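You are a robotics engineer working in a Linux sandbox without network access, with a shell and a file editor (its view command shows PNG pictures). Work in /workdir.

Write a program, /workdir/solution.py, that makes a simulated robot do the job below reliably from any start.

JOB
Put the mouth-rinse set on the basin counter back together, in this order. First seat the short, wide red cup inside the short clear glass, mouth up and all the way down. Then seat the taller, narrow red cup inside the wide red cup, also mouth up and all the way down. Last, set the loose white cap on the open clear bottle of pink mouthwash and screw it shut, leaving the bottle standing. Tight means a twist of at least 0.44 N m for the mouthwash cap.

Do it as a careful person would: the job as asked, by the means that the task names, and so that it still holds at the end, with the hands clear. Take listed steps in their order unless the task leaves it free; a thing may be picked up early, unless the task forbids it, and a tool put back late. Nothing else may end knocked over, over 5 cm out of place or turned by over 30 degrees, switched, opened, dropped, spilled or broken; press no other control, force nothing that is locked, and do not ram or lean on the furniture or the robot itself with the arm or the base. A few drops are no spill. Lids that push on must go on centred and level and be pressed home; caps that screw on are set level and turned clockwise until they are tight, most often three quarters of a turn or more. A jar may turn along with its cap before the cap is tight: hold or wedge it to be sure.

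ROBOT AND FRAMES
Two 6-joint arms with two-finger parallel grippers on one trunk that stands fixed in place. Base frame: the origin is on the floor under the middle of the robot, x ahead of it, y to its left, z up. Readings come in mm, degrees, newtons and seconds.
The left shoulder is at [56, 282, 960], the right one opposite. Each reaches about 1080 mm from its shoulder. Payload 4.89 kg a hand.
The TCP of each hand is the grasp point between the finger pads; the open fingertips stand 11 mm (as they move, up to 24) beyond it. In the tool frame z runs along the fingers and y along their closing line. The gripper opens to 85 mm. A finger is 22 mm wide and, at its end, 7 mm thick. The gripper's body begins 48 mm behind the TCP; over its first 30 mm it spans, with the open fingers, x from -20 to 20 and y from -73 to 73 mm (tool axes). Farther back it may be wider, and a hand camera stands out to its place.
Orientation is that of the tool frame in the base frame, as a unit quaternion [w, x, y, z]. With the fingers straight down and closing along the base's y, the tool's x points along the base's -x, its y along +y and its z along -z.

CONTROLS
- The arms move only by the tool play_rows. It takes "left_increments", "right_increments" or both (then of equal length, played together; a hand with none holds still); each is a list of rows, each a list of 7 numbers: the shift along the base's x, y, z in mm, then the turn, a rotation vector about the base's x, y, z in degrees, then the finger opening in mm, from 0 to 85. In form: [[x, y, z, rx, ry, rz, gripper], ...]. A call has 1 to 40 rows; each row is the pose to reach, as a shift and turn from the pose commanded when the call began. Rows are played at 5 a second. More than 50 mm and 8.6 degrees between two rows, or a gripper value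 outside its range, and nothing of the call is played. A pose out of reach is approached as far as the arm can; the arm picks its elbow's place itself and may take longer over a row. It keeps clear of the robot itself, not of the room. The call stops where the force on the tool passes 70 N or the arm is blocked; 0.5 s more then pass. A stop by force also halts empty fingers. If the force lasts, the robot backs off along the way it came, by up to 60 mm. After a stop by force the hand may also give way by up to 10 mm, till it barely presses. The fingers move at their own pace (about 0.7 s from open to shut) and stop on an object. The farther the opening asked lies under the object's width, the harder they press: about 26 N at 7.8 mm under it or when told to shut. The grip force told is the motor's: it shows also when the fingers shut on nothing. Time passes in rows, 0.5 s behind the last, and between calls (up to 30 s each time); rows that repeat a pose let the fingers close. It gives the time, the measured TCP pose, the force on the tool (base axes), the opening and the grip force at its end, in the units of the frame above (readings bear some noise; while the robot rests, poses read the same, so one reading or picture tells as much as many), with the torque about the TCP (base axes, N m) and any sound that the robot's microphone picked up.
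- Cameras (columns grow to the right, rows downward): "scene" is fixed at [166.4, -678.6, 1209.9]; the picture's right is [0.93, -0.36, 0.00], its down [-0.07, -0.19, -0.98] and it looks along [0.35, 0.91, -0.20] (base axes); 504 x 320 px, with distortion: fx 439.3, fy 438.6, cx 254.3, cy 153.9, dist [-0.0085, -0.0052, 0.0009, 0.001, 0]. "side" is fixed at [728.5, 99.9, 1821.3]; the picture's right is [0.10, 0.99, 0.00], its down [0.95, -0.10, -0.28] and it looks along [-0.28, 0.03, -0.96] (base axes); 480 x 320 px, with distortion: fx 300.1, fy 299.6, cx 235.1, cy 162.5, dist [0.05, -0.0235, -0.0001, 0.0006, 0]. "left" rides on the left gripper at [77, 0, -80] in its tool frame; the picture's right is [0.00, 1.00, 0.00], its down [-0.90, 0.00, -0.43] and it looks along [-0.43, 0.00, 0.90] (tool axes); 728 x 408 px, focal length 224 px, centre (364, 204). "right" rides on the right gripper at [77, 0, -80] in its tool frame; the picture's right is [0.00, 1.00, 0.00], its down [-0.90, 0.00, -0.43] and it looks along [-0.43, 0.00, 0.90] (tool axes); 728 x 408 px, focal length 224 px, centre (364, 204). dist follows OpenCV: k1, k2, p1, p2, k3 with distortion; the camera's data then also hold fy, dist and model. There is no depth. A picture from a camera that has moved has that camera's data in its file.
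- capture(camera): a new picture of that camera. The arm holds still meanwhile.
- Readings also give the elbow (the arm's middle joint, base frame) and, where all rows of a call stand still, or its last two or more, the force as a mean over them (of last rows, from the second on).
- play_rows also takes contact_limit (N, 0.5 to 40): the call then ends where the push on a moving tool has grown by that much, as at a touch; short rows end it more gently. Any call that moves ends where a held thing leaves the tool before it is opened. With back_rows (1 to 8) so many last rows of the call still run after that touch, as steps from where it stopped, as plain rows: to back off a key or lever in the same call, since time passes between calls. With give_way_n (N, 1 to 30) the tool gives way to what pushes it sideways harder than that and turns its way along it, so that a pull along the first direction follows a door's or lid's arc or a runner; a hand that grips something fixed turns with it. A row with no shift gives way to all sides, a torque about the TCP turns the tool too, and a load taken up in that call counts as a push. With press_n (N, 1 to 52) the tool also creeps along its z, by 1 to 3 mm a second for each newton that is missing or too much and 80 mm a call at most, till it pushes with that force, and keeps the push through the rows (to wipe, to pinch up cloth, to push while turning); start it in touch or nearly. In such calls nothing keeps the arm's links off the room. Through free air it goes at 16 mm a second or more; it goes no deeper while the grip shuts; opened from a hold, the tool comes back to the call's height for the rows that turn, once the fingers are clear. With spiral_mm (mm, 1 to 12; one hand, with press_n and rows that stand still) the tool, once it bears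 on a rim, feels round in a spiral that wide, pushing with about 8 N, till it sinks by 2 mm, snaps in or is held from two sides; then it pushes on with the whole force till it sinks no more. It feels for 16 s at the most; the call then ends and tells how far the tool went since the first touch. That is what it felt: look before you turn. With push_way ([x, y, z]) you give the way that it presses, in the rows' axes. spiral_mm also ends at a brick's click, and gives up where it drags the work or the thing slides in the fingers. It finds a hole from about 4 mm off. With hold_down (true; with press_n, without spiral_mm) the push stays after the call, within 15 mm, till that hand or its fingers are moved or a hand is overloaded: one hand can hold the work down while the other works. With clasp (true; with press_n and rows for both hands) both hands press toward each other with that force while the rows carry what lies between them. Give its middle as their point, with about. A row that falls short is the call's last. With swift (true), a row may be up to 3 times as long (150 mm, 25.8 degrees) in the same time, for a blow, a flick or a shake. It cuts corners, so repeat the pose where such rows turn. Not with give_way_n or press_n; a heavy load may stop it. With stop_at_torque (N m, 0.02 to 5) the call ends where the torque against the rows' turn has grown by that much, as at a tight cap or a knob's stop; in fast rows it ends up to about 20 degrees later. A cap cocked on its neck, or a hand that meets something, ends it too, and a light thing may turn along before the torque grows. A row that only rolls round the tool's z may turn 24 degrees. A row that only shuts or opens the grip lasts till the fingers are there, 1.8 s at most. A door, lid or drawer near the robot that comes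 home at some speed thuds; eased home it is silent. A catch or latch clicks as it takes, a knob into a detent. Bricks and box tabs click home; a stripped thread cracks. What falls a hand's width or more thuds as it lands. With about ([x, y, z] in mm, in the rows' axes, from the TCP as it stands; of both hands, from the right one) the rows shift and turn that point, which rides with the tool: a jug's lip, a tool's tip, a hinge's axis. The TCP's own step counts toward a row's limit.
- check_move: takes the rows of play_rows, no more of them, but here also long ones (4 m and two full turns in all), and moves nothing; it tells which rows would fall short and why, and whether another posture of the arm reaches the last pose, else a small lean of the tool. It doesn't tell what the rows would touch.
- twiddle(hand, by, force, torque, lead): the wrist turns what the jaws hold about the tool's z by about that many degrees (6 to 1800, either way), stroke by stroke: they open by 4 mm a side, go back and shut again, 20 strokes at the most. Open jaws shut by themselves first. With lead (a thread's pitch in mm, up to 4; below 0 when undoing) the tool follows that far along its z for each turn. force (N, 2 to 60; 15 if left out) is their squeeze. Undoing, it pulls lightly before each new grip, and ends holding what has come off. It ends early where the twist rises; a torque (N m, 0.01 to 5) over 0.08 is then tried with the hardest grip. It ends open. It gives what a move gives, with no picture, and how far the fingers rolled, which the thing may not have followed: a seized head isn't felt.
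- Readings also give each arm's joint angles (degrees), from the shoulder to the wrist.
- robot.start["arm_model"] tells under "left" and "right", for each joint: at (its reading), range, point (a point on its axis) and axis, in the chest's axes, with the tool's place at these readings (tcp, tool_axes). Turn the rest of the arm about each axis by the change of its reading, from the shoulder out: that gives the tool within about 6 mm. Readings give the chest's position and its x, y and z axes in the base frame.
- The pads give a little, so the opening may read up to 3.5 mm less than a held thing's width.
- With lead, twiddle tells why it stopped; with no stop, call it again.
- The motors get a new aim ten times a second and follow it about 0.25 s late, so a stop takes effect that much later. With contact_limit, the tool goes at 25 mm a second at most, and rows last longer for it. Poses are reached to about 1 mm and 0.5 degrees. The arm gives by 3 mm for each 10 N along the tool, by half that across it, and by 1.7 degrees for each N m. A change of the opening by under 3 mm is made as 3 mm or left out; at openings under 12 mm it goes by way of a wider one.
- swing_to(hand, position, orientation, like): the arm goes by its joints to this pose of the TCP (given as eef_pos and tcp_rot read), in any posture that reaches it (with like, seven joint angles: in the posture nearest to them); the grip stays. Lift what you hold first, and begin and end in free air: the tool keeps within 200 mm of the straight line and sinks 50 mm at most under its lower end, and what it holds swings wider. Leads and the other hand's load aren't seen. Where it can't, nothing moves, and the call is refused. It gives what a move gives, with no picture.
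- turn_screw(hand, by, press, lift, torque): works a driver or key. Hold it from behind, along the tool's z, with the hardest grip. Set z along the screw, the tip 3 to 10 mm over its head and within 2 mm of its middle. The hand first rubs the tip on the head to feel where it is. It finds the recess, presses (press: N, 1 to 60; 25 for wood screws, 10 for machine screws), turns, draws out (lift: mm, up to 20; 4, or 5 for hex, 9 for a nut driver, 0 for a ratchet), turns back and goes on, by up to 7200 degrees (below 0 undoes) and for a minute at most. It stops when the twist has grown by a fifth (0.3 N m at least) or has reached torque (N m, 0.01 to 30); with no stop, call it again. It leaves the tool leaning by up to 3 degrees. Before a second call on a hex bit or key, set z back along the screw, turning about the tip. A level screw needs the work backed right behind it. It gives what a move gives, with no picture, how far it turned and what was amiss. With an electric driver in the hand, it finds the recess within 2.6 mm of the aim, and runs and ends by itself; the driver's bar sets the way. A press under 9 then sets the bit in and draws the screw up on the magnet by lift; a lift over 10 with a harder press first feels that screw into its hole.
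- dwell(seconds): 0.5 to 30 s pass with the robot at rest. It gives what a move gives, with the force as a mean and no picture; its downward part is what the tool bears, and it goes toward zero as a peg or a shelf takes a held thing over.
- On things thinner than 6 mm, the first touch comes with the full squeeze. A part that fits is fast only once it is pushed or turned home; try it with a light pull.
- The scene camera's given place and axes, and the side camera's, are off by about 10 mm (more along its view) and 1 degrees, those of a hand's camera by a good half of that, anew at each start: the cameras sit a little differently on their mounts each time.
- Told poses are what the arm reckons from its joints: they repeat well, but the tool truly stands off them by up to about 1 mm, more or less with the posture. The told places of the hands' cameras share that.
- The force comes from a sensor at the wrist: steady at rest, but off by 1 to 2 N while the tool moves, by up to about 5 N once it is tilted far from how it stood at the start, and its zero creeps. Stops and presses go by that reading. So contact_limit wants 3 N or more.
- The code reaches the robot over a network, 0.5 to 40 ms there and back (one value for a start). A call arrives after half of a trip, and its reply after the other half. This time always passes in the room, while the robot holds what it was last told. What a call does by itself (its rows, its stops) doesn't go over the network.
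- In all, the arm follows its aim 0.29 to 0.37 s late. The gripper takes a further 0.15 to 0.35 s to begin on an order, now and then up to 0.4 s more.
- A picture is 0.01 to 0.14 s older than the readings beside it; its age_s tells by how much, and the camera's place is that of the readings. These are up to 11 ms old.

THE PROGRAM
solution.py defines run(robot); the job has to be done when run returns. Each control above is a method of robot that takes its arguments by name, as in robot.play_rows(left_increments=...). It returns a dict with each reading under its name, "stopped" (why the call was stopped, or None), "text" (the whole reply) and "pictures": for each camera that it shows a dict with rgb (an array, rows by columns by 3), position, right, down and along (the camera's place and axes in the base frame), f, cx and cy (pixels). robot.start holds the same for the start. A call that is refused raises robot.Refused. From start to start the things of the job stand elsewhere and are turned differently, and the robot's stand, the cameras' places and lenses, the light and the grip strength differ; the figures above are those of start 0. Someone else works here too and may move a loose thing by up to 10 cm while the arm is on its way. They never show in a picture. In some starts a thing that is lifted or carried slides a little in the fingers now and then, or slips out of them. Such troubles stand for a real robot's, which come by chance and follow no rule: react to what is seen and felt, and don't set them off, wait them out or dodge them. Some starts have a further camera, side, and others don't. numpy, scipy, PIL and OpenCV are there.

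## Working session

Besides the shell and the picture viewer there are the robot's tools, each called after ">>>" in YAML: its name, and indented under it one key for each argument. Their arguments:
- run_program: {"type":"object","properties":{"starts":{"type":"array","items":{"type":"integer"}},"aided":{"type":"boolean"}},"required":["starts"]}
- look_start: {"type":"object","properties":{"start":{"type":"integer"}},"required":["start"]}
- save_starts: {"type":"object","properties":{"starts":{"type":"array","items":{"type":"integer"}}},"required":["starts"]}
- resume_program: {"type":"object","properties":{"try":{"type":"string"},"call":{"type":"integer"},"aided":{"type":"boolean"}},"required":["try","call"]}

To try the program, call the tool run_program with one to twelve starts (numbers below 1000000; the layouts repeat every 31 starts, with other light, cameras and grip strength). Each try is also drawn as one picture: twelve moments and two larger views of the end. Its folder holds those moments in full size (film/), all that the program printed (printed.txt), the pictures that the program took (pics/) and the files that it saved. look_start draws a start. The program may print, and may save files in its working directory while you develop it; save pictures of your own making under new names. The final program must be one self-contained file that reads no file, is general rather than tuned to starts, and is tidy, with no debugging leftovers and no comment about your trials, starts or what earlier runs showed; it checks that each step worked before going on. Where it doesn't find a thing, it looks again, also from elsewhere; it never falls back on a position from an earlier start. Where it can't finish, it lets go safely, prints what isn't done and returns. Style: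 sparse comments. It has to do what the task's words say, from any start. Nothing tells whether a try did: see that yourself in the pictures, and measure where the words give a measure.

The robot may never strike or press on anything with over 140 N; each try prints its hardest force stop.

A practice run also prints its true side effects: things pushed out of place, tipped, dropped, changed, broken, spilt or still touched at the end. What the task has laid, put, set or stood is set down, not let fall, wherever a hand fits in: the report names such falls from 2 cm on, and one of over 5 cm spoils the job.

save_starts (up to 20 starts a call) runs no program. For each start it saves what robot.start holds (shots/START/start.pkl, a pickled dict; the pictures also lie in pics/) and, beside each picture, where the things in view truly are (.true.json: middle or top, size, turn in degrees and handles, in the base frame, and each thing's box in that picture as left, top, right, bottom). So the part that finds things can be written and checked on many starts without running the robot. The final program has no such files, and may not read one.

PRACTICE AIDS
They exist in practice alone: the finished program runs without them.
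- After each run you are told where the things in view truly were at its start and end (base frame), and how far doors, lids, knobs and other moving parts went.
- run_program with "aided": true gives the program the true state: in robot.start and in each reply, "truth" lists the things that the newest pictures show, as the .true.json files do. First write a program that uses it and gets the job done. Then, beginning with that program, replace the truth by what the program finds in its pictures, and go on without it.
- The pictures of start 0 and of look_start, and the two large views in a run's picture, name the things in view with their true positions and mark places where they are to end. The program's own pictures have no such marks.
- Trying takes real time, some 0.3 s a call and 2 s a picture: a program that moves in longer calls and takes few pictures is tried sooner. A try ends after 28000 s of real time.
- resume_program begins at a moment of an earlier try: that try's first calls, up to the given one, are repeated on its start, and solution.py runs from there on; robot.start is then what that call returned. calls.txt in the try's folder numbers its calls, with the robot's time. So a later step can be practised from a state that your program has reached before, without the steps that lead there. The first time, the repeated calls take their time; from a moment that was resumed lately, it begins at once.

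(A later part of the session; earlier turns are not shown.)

>>> run_program:
  starts: [0,6,17,4,5,7]
  aided: true

```text
start 0: the program ran to its end; ended at 1096 s after 652 calls; force stops 0; side effects: rinse cup on the floor; rinse cup was dropped, not set down; picture: runs/020_start0/film.png
truly, at the start (base frame, mm): wide rinse cup middle [457.0, 0.0, 849.0], turned -113.0 degrees; cup glass top [669.0, 32.0, 829.0], turned -151.0 degrees; tall rinse cup middle [370.0, -20.0, 858.0], turned 135.0 degrees; rinse cup top [457.0, 0.0, 828.0], turned -113.0 degrees; mouthwash bottle middle [780.0, 21.0, 922.0], turned -90.0 degrees; foam soap pump middle [823.0, -165.0, 980.0], slid to -0.0 (shut 0.0, open 7.0); foam soap pump collar middle [826.0, -162.0, 949.0], turned -90.0 degrees; short glass middle [669.0, 32.0, 857.0], turned -151.0 degrees; mouthwash cap middle [400.0, 150.0, 844.0], turned -90.0 degrees; foam soap dispenser middle [826.0, -162.0, 883.0], turned -90.0 degrees; sprayer head middle [417.0, 671.0, 1083.0], turned -128.0 degrees; faucet lever middle [790.0, 325.0, 928.0], turned to -0.0 degrees (shut 0.0, open 28.0); face wash pump middle [833.0, 120.0, 1021.0], slid to -0.0 (shut 0.0, open 8.0); face wash pump collar middle [837.0, 119.0, 989.0], turned -18.0 degrees; bathroom cleaner trigger middle [434.0, 691.0, 1075.0], turned to -0.0 degrees (shut 0.0, open 20.0)
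truly, at the end (base frame, mm): wide rinse cup middle [668.0, 33.0, 854.0], turned -112.0 degrees; cup glass top [669.0, 32.0, 829.0], turned -151.0 degrees; tall rinse cup middle [-374.0, 301.0, 34.0], turned 125.0 degrees; rinse cup top [668.0, 33.0, 833.0], turned -112.0 degrees; mouthwash bottle middle [780.0, 21.0, 922.0], turned -90.0 degrees; sprayer head middle [417.0, 671.0, 1083.0], turned -128.0 degrees; towel ring top [296.0, 691.0, 1147.0], turned -90.0 degrees; bathroom cleaner trigger middle [434.0, 691.0, 1075.0], turned to -0.0 degrees (shut 0.0, open 20.0); ribbed fingertip towel middle [299.0, 691.0, 1071.0], its own corners [[227.0, 695.0, 980.0], [368.0, 690.0, 986.0], [367.0, 703.0, 985.0], [225.0, 701.0, 984.0]], 12% lying open; short glass middle [669.0, 32.0, 857.0], turned -151.0 degrees; mouthwash cap middle [400.0, 150.0, 844.0], turned -90.0 degrees; foam soap pump middle [823.0, -165.0, 980.0], slid to -0.0 (shut 0.0, open 7.0); foam soap pump collar middle [826.0, -162.0, 949.0], turned -90.0 degrees; hand soap pump middle [706.0, 616.0, 1024.0], slid to -0.0 (shut 0.0, open 14.0)
truly, parts that move: foam soap pump slides from 0 (shut) to 7 (open) mm: -0 at the start, -0 to -0 on the way, -0 at the end; faucet lever turns from 0 (shut) to 28 (open) degrees: -0 at the start, -0 to -0 on the way, -0 at the end; face wash pump slides from 0 (shut) to 8 (open) mm: -0 at the start, -0 to -0 on the way, -0 at the end; bathroom cleaner trigger turns from 0 (shut) to 20 (open) degrees: -0 at the start, -0 to -0 on the way, -0 at the end; hand soap pump slides from 0 (shut) to 14 (open) mm: -0 at the start, -0 to -0 on the way, -0 at the end; faucet temperature swivel turns from -45 (shut) to 45 (open) degrees: -0 at the start, -0 to -0 on the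 way, -0 at the end; paper holder arm turns from 0 (shut) to 90 (open) degrees: 0 at the start, 0 to 0 on the way, 0 at the end; drain lift rod slides from 0 (shut) to 22 (open) mm: -0 at the start, -0 to -0 on the way, -0 at the end
Looking again, since the tall cup is not where it was.
Looking again, since the tall cup is not in the hand.
Looking again, since the tall cup is not in the hand.
Looking again, since the tall cup is not in the hand.
Looking again, since the tall cup is not in the hand.
Looking again, since the tall cup is not in the hand.
Looking again, since the tall cup is not in the hand.
Stopped, since the tall cup is lost. Not done: seat the tall cup, shut the bottle, check the cups.

start 6: the program ran to its end; ended at 498 s after 304 calls; force stops 1, the hardest at 70 N; side effects: rinse cup was dropped, not set down; picture: runs/020_start6/film.png
truly, at the start (base frame, mm): wide rinse cup middle [460.0, 45.0, 849.0], turned -46.0 degrees; cup glass top [644.0, -4.0, 829.0], turned 138.0 degrees; tall rinse cup middle [712.0, 91.0, 858.0], turned -85.0 degrees; rinse cup top [460.0, 45.0, 828.0], turned -46.0 degrees; mouthwash bottle middle [780.0, 11.0, 922.0], turned -90.0 degrees; mouthwash cap middle [400.0, 150.0, 844.0], turned -90.0 degrees; sprayer head middle [417.0, 671.0, 1083.0], turned -128.0 degrees; short glass middle [644.0, -4.0, 857.0], turned 138.0 degrees; faucet lever middle [790.0, 325.0, 928.0], turned to -0.0 degrees (shut 0.0, open 28.0); foam soap pump middle [823.0, -175.0, 980.0], slid to -0.0 (shut 0.0, open 7.0); hand soap pump middle [706.0, 616.0, 1024.0], slid to -0.0 (shut 0.0, open 14.0); face wash pump middle [833.0, 120.0, 1021.0], slid to -0.0 (shut 0.0, open 8.0); faucet temperature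 swivel middle [807.0, 325.0, 899.0], turned to -0.0 degrees (shut -45.0, open 45.0); foam soap pump collar middle [826.0, -172.0, 949.0], turned -90.0 degrees; face wash pump collar middle [837.0, 119.0, 989.0], turned -18.0 degrees; hand soap pump collar middle [712.0, 622.0, 984.0], turned -30.0 degrees
truly, at the end (base frame, mm): wide rinse cup middle [644.0, -3.0, 854.0], turned -41.0 degrees; cup glass top [644.0, -4.0, 829.0], turned 138.0 degrees; tall rinse cup middle [699.0, -154.0, 18.0], turned 122.0 degrees; rinse cup top [644.0, -3.0, 833.0], turned -41.0 degrees; mouthwash bottle middle [784.0, 17.0, 922.0], turned -107.0 degrees; sprayer head middle [417.0, 671.0, 1083.0], turned -128.0 degrees; towel ring top [296.0, 691.0, 1147.0], turned -90.0 degrees; short glass middle [644.0, -4.0, 857.0], turned 138.0 degrees; ribbed fingertip towel middle [299.0, 691.0, 1071.0], its own corners [[227.0, 695.0, 980.0], [368.0, 690.0, 986.0], [367.0, 703.0, 985.0], [225.0, 701.0, 984.0]], 12% lying open; mouthwash cap middle [400.0, 151.0, 844.0], turned -90.0 degrees; foam soap pump middle [823.0, -175.0, 980.0], slid to -0.0 (shut 0.0, open 7.0); foam soap pump collar middle [826.0, -172.0, 949.0], turned -90.0 degrees; hand soap pump middle [706.0, 616.0, 1024.0], slid to -0.0 (shut 0.0, open 14.0)
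truly, parts that move: faucet lever turns from 0 (shut) to 28 (open) degrees: -0 at the start, -0 to -0 on the way, -0 at the end; foam soap pump slides from 0 (shut) to 7 (open) mm: -0 at the start, -0 to -0 on the way, -0 at the end; hand soap pump slides from 0 (shut) to 14 (open) mm: -0 at the start, -0 to -0 on the way, -0 at the end; face wash pump slides from 0 (shut) to 8 (open) mm: -0 at the start, -0 to -0 on the way, -0 at the end; faucet temperature swivel turns from -45 (shut) to 45 (open) degrees: -0 at the start, -0 to -0 on the way, -0 at the end; paper holder arm turns from 0 (shut) to 90 (open) degrees: 0 at the start, 0 to 0 on the way, 0 at the end; flush lever turns from 0 (shut) to 30 (open) degrees: -0 at the start, -0 to -0 on the way, -0 at the end; drain lift rod slides from 0 (shut) to 22 (open) mm: -0 at the start, -0 to -0 on the way, -0 at the end
Looking again, since the wide cup is not in the hand.
Looking again, since the tall cup is not in the hand.
Looking again, since the tall cup is not in the hand.
Looking again, since the way is blocked.
Stopped, since the tall cup is lost. Not done: seat the tall cup, shut the bottle, check the cups.

start 17: the program ran to its end; ended at 602 s after 378 calls; force stops 0; side effects: cup glass was pushed out of place; picture: runs/020_start17/film.png
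truly, at the start (base frame, mm): wide rinse cup middle [365.0, -1.0, 849.0], turned -6.0 degrees; cup glass top [631.0, 21.0, 829.0], turned 50.0 degrees; tall rinse cup middle [488.0, 48.0, 858.0], turned -96.0 degrees; rinse cup top [365.0, -1.0, 828.0], turned -6.0 degrees; mouthwash bottle middle [722.0, -20.0, 922.0], turned -90.0 degrees; mouthwash cap middle [400.0, 150.0, 844.0], turned -90.0 degrees; face wash pump middle [833.0, 120.0, 1021.0], slid to -0.0 (shut 0.0, open 8.0); foam soap pump middle [765.0, -206.0, 980.0], slid to -0.0 (shut 0.0, open 7.0); faucet lever middle [790.0, 325.0, 928.0], turned to -0.0 degrees (shut 0.0, open 28.0); face wash pump collar middle [837.0, 119.0, 989.0], turned -18.0 degrees; foam soap pump collar middle [768.0, -203.0, 949.0], turned -90.0 degrees; faucet temperature swivel middle [807.0, 325.0, 899.0], turned to -0.0 degrees (shut -45.0, open 45.0); sprayer head middle [417.0, 671.0, 1083.0], turned -128.0 degrees; short glass middle [631.0, 21.0, 857.0], turned 50.0 degrees
truly, at the end (base frame, mm): wide rinse cup middle [715.0, 0.0, 854.0], turned -15.0 degrees; cup glass top [714.0, 2.0, 829.0], turned 25.0 degrees; tall rinse cup middle [619.0, -169.0, 18.0], turned -158.0 degrees; rinse cup top [715.0, 0.0, 833.0], turned -15.0 degrees; mouthwash bottle middle [760.0, -30.0, 922.0], turned -126.0 degrees; sprayer head middle [417.0, 671.0, 1083.0], turned -128.0 degrees; towel ring top [296.0, 691.0, 1147.0], turned -90.0 degrees; bathroom cleaner trigger middle [434.0, 691.0, 1075.0], turned to -0.0 degrees (shut 0.0, open 20.0); foam soap pump middle [765.0, -206.0, 980.0], slid to -0.0 (shut 0.0, open 7.0); ribbed fingertip towel middle [299.0, 691.0, 1071.0], its own corners [[227.0, 695.0, 980.0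], [368.0, 690.0, 986.0], [367.0, 703.0, 985.0], [225.0, 701.0, 984.0]], 12% lying open; foam soap pump collar middle [768.0, -203.0, 949.0], turned -90.0 degrees; mouthwash cap middle [400.0, 150.0, 844.0], turned -90.0 degrees; short glass middle [714.0, 2.0, 857.0], turned 25.0 degrees; foam soap dispenser middle [768.0, -203.0, 883.0], turned -90.0 degrees; hand soap pump middle [706.0, 616.0, 1024.0], slid to -0.0 (shut 0.0, open 14.0)
truly, parts that move: face wash pump slides from 0 (shut) to 8 (open) mm: -0 at the start, -0 to -0 on the way, -0 at the end; foam soap pump slides from 0 (shut) to 7 (open) mm: -0 at the start, -0 to -0 on the way, -0 at the end; faucet lever turns from 0 (shut) to 28 (open) degrees: -0 at the start, -0 to -0 on the way, -0 at the end; faucet temperature swivel turns from -45 (shut) to 45 (open) degrees: -0 at the start, -0 to -0 on the way, -0 at the end; bathroom cleaner trigger turns from 0 (shut) to 20 (open) degrees: -0 at the start, -0 to -0 on the way, -0 at the end; hand soap pump slides from 0 (shut) to 14 (open) mm: -0 at the start, -0 to -0 on the way, -0 at the end; paper holder arm turns from 0 (shut) to 90 (open) degrees: 0 at the start, 0 to 0 on the way, 0 at the end; drain lift rod slides from 0 (shut) to 22 (open) mm: -0 at the start, -0 to -0 on the way, -0 at the end
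Looking again, since the tall cup is not in the hand.
Looking again, since the glass is not where it was.
Looking again, since the tall cup is not where it was.
Looking again, since the tall cup is not in the hand.
Stopped, since the tall cup is lost. Not done: seat the tall cup, shut the bottle, check the cups.

start 4: the program ran to its end; ended at 691 s after 430 calls; force stops 0; side effects: none; picture: runs/020_start4/film.png
truly, at the start (base frame, mm): wide rinse cup middle [442.0, -38.0, 849.0], turned -144.0 degrees; cup glass top [596.0, -64.0, 829.0], turned 29.0 degrees; tall rinse cup middle [355.0, -52.0, 858.0], turned 117.0 degrees; rinse cup top [442.0, -38.0, 828.0], turned -144.0 degrees; mouthwash bottle middle [780.0, -28.0, 922.0], turned -90.0 degrees; mouthwash cap middle [400.0, 100.0, 844.0], turned -90.0 degrees; face wash pump middle [833.0, 69.0, 1021.0], slid to -0.0 (shut 0.0, open 8.0); short glass middle [596.0, -64.0, 857.0], turned 29.0 degrees; face wash pump collar middle [837.0, 69.0, 989.0], turned -18.0 degrees
truly, at the end (base frame, mm): wide rinse cup middle [595.0, -64.0, 854.0], turned -143.0 degrees; cup glass top [596.0, -64.0, 829.0], turned 29.0 degrees; tall rinse cup middle [442.0, -38.0, 858.0], turned -151.0 degrees; rinse cup top [595.0, -64.0, 833.0], turned -143.0 degrees; mouthwash bottle middle [780.0, -28.0, 922.0], turned -90.0 degrees; sprayer head middle [418.0, 620.0, 1083.0], turned -128.0 degrees; short glass middle [596.0, -64.0, 857.0], turned 29.0 degrees; ribbed fingertip towel middle [299.0, 641.0, 1071.0], its own corners [[227.0, 645.0, 980.0], [368.0, 640.0, 986.0], [367.0, 653.0, 985.0], [225.0, 650.0, 984.0]], 12% lying open; mouthwash cap middle [400.0, 100.0, 844.0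], turned -90.0 degrees; foam soap pump middle [823.0, -214.0, 980.0], slid to -0.0 (shut 0.0, open 7.0); hand soap pump middle [706.0, 566.0, 1024.0], slid to -0.0 (shut 0.0, open 14.0); foam soap pump collar middle [826.0, -211.0, 949.0], turned -90.0 degrees; bathroom cleaner spray middle [410.0, 611.0, 943.0], turned -128.0 degrees; hand soap pump collar middle [712.0, 572.0, 984.0], turned -30.0 degrees
truly, parts that move: face wash pump slides from 0 (shut) to 8 (open) mm: -0 at the start, -0 to -0 on the way, -0 at the end; hand soap pump slides from 0 (shut) to 14 (open) mm: -0 at the start, -0 to -0 on the way, -0 at the end; foam soap pump slides from 0 (shut) to 7 (open) mm: -0 at the start, -0 to -0 on the way, -0 at the end; faucet lever turns from 0 (shut) to 28 (open) degrees: -0 at the start, -0 to -0 on the way, -0 at the end; faucet temperature swivel turns from -45 (shut) to 45 (open) degrees: -0 at the start, -0 to -0 on the way, -0 at the end; paper holder arm turns from 0 (shut) to 90 (open) degrees: 0 at the start, 0 to 0 on the way, 0 at the end
Looking again, since the glass is not where it was.
Looking again, since the glass is not where it was.
Looking again, since the glass is not where it was.
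Looking again, since the glass is not where it was.
Looking again, since the glass is not where it was.
Looking again, since the glass is not where it was.
Looking again, since the glass is not where it was.
Looking again, since the glass is not where it was.
Looking again, since the glass is not where it was.
Looking again, since the glass is not where it was.
Stopped, since the tall cup could not be put in its place. Not done: seat the tall cup, shut the bottle, check the cups.

start 5: the program ran to its end; ended at 625 s after 386 calls; force stops 0; side effects: rinse cup was dropped, not set down; picture: runs/020_start5/film.png
truly, at the start (base frame, mm): wide rinse cup middle [420.0, -46.0, 849.0], turned -82.0 degrees; cup glass top [614.0, -86.0, 829.0], turned 45.0 degrees; tall rinse cup middle [492.0, -111.0, 858.0], turned -162.0 degrees; rinse cup top [420.0, -46.0, 828.0], turned -82.0 degrees; mouthwash bottle middle [726.0, -120.0, 922.0], turned -90.0 degrees; mouthwash cap middle [400.0, 50.0, 844.0], turned -90.0 degrees; foam soap pump middle [769.0, -306.0, 980.0], slid to -0.0 (shut 0.0, open 7.0); foam soap pump collar middle [772.0, -303.0, 949.0], turned -90.0 degrees; short glass middle [614.0, -86.0, 857.0], turned 45.0 degrees; face wash pump middle [833.0, 19.0, 1021.0], slid to -0.0 (shut 0.0, open 8.0); faucet lever middle [790.0, 225.0, 928.0], turned to -0.0 degrees (shut 0.0, open 28.0); face wash pump collar middle [837.0, 19.0, 989.0], turned -18.0 degrees; foam soap dispenser middle [772.0, -303.0, 883.0], turned -90.0 degrees
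truly, at the end (base frame, mm): wide rinse cup middle [639.0, -122.0, 854.0], turned -99.0 degrees; cup glass top [643.0, -122.0, 829.0], turned 28.0 degrees; tall rinse cup middle [639.0, -123.0, 867.0], turned 176.0 degrees; rinse cup top [639.0, -122.0, 833.0], turned -99.0 degrees; mouthwash bottle middle [726.0, -120.0, 922.0], turned -90.0 degrees; towel ring top [296.0, 591.0, 1147.0], turned -90.0 degrees; sprayer head middle [418.0, 570.0, 1083.0], turned -128.0 degrees; bathroom cleaner trigger middle [434.0, 591.0, 1075.0], turned to -0.0 degrees (shut 0.0, open 20.0); ribbed fingertip towel middle [299.0, 591.0, 1071.0], its own corners [[227.0, 595.0, 980.0], [368.0, 590.0, 986.0], [367.0, 603.0, 985.0], [225.0, 600.0, 984.0]], 12% lying open; short glass middle [643.0, -122.0, 857.0], turned 28.0 degrees; mouthwash cap middle [400.0, 50.0, 844.0], turned -90.0 degrees; foam soap pump middle [769.0, -306.0, 980.0], slid to -0.0 (shut 0.0, open 7.0); hand soap pump middle [706.0, 516.0, 1024.0], slid to -0.0 (shut 0.0, open 14.0); foam soap pump collar middle [772.0, -303.0, 949.0], turned -90.0 degrees; bathroom cleaner spray middle [410.0, 561.0, 943.0], turned -128.0 degrees; hand soap pump collar middle [712.0, 522.0, 984.0], turned -30.0 degrees
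truly, parts that move: foam soap pump slides from 0 (shut) to 7 (open) mm: -0 at the start, -0 to -0 on the way, -0 at the end; face wash pump slides from 0 (shut) to 8 (open) mm: -0 at the start, -0 to -0 on the way, -0 at the end; faucet lever turns from 0 (shut) to 28 (open) degrees: -0 at the start, -0 to -0 on the way, -0 at the end; bathroom cleaner trigger turns from 0 (shut) to 20 (open) degrees: -0 at the start, -0 to -0 on the way, -0 at the end; hand soap pump slides from 0 (shut) to 14 (open) mm: -0 at the start, -0 to -0 on the way, -0 at the end; faucet temperature swivel turns from -45 (shut) to 45 (open) degrees: -0 at the start, -0 to -0 on the way, -0 at the end; red reset button slides from 0 (shut) to 3 (open) mm: -0 at the start, -0 to -0 on the way, -0 at the end; black test button slides from 0 (shut) to 3 (open) mm: -0 at the start, -0 to -0 on the way, -0 at the end
Looking again, since the tall cup is not in the hand.
Looking again, since the tall cup rolled away.
Looking again, since the glass is not where it was.
Looking again, since the tall cup is not in the hand.
Stopped, since the tall cup is lost. Not done: seat the tall cup, shut the bottle, check the cups.

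start 7: the program ran to its end; ended at 362 s after 227 calls; force stops 0; side effects: rinse cup was dropped, not set down; picture: runs/020_start7/film.png
truly, at the start (base frame, mm): wide rinse cup middle [403.0, 9.0, 849.0], turned -158.0 degrees; cup glass top [691.0, 37.0, 829.0], turned -176.0 degrees; tall rinse cup middle [611.0, 17.0, 858.0], turned 7.0 degrees; rinse cup top [403.0, 9.0, 828.0], turned -158.0 degrees; mouthwash bottle middle [780.0, 27.0, 922.0], turned -90.0 degrees; mouthwash cap middle [400.0, 150.0, 844.0], turned -90.0 degrees
truly, at the end (base frame, mm): wide rinse cup middle [691.0, 38.0, 854.0], turned -114.0 degrees; cup glass top [691.0, 37.0, 829.0], turned -176.0 degrees; tall rinse cup middle [537.0, -173.0, 18.0], turned 162.0 degrees; rinse cup top [691.0, 38.0, 833.0], turned -114.0 degrees; mouthwash bottle middle [780.0, 27.0, 922.0], turned -90.0 degrees; sprayer head middle [417.0, 671.0, 1083.0], turned -128.0 degrees; towel ring top [296.0, 691.0, 1147.0], turned -90.0 degrees; bathroom cleaner trigger middle [434.0, 691.0, 1075.0], turned to -0.0 degrees (shut 0.0, open 20.0); ribbed fingertip towel middle [299.0, 691.0, 1071.0], its own corners [[227.0, 695.0, 980.0], [368.0, 690.0, 986.0], [367.0, 703.0, 985.0], [225.0, 701.0, 984.0]], 12% lying open; mouthwash cap middle [400.0, 150.0, 844.0], turned -90.0 degrees; foam soap pump middle [823.0, -159.0, 980.0], slid to -0.0 (shut 0.0, open 7.0); short glass middle [691.0, 37.0, 857.0], turned -176.0 degrees; foam soap pump collar middle [826.0, -156.0, 949.0], turned -90.0 degrees; hand soap pump middle [706.0, 616.0, 1024.0], slid to -0.0 (shut 0.0, open 14.0)
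truly, parts that move: bathroom cleaner trigger turns from 0 (shut) to 20 (open) degrees: -0 at the start, -0 to -0 on the way, -0 at the end; hand soap pump slides from 0 (shut) to 14 (open) mm: -0 at the start, -0 to -0 on the way, -0 at the end; face wash pump slides from 0 (shut) to 8 (open) mm: -0 at the start, -0 to -0 on the way, -0 at the end; foam soap pump slides from 0 (shut) to 7 (open) mm: -0 at the start, -0 to -0 on the way, -0 at the end; faucet lever turns from 0 (shut) to 28 (open) degrees: -0 at the start, -0 to -0 on the way, -0 at the end; faucet temperature swivel turns from -45 (shut) to 45 (open) degrees: -0 at the start, -0 to -0 on the way, -0 at the end; flush lever turns from 0 (shut) to 30 (open) degrees: -0 at the start, -0 to -0 on the way, -0 at the end
Looking again, since the tall cup is not in the hand.
Looking again, since the tall cup is not in the hand.
Stopped, since the tall cup is lost. Not done: seat the tall cup, shut the bottle, check the cups.
```

```bash
cd /workdir; grep -H -e SLID -e heard -e blocked runs/020_*/dev.txt | cut -c1-230
```

```text
runs/020_start0/dev.txt:   [122] r [527.3, 166.5, 1069.2] F [0.5, 0.2, -0.9] Tz -0.03 op 86.7 85.1  heard: thud
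runs/020_start0/dev.txt:   [124] r [533.8, 82.9, 1097.4] F [-0.8, 1.0, -0.7] Tz 0.0 op 85.1 85.1  heard: thud
runs/020_start0/dev.txt:  SLID [165] [-2.   1.3  9.8] [0.6 0.4 8.2] tilt 2
runs/020_start0/dev.txt:   [229] r [534.3, 83.2, 1098.7] F [-0.2, 0.0, -1.1] Tz -0.01 op 85.1 85.1  heard: thud
runs/020_start0/dev.txt:   [299] r [527.2, 166.4, 1070.1] F [0.4, -0.7, -1.0] Tz -0.06 op 85.1 85.1  heard: thud, thud
runs/020_start0/dev.txt:  SLID [326] [ 1.6  1.1 23.2] [ 6.3  0.7 21.2] tilt 85
runs/020_start0/dev.txt:  SLID [344] [-1.   0.5 10.2] [1.5 0.2 8.2] tilt 2
runs/020_start0/dev.txt:   [406] r [527.5, 165.4, 1069.2] F [0.7, -0.6, -0.3] Tz -0.05 op 84.8 85.1  heard: thud, thud
runs/020_start0/dev.txt:  SLID [450] [-0.9  0.6  5.8] [3.9 0.5 5.4] tilt 22
runs/020_start0/dev.txt:  SLID [451] [3.9 0.5 5.4] [7.  0.4 4.7] tilt 23
runs/020_start0/dev.txt:   [532] r [534.6, 83.4, 1098.1] F [-0.5, 0.0, 0.1] Tz 0.0 op 85.1 85.1  heard: thud
runs/020_start0/dev.txt:   [621] r [527.4, 165.6, 1068.6] F [0.2, -0.3, -0.2] Tz -0.02 op 86.4 85.1  heard: thud
runs/020_start0/dev.txt:   [623] r [533.8, 84.2, 1098.1] F [-0.6, 0.1, 0.4] Tz 0.01 op 85.1 85.1  heard: thud, thud, thud
runs/020_start17/dev.txt:   [106] r [462.9, 122.8, 1072.2] F [0.6, 0.5, 0.7] Tz -0.06 op 85.3 85.3  heard: thud, thud
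runs/020_start17/dev.txt:   [322] r [654.5, -10.5, 1079.5] F [-0.6, -1.1, -1.5] Tz -0.09 op 85.3 85.3  heard: thud
runs/020_start17/dev.txt:   [324] r [463.4, 123.3, 1073.2] F [-0.1, 0.6, 0.4] Tz -0.05 op 85.3 85.3  heard: thud
runs/020_start5/dev.txt:   [99] r [534.1, 82.9, 1097.9] F [-0.5, 1.1, -0.5] Tz 0.0 op 85.1 85.1  heard: thud
runs/020_start5/dev.txt:   [131] r [551.6, 273.7, 978.5] F [0.1, 0.5, -0.3] Tz -0.05 op 58.5 85.1  heard: thud
runs/020_start5/dev.txt:   [149] r [552.6, 284.6, 981.2] F [0.5, 1.4, -0.6] Tz -0.11 op 59.1 85.1  heard: thud
runs/020_start5/dev.txt:  SLID [163] [  4.4   4.5 266.8] [-191.3    0.3  414.5] tilt 81
runs/020_start5/dev.txt:  SLID [164] [-191.3    0.3  414.5] [-216.2   -0.9  371.3] tilt 81
runs/020_start5/dev.txt:  SLID [165] [-216.2   -0.9  371.3] [-245.7   -1.8  319.2] tilt 81
runs/020_start5/dev.txt:  SLID [207] [ 6.1 -1.2 17.2] [ 5.9  1.1 17.3] tilt 79
runs/020_start6/dev.txt:   [119] r [463.3, 123.6, 1073.0] F [-0.2, -1.2, -0.1] Tz 0.05 op 85.3 85.3  heard: thud
runs/020_start6/dev.txt:Looking again, since the way is blocked.
runs/020_start6/dev.txt:   [262] r [654.4, -10.2, 1079.6] F [0.9, -0.5, -0.3] Tz -0.01 op 85.3 63.2  heard: thud, thud, thud
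runs/020_start7/dev.txt:   [93] r [462.4, 122.9, 1072.7] F [0.5, 0.0, 1.0] Tz -0.05 op 85.3 85.3  heard: thud
runs/020_start7/dev.txt:   [185] r [654.3, -10.9, 1079.7] F [0.8, -0.9, 1.0] Tz -0.05 op 84.8 85.3  heard: thud
runs/020_start7/dev.txt:   [187] r [463.6, 123.7, 1073.0] F [0.3, -0.6, 1.4] Tz -0.01 op 84.8 85.3  heard: thud
```

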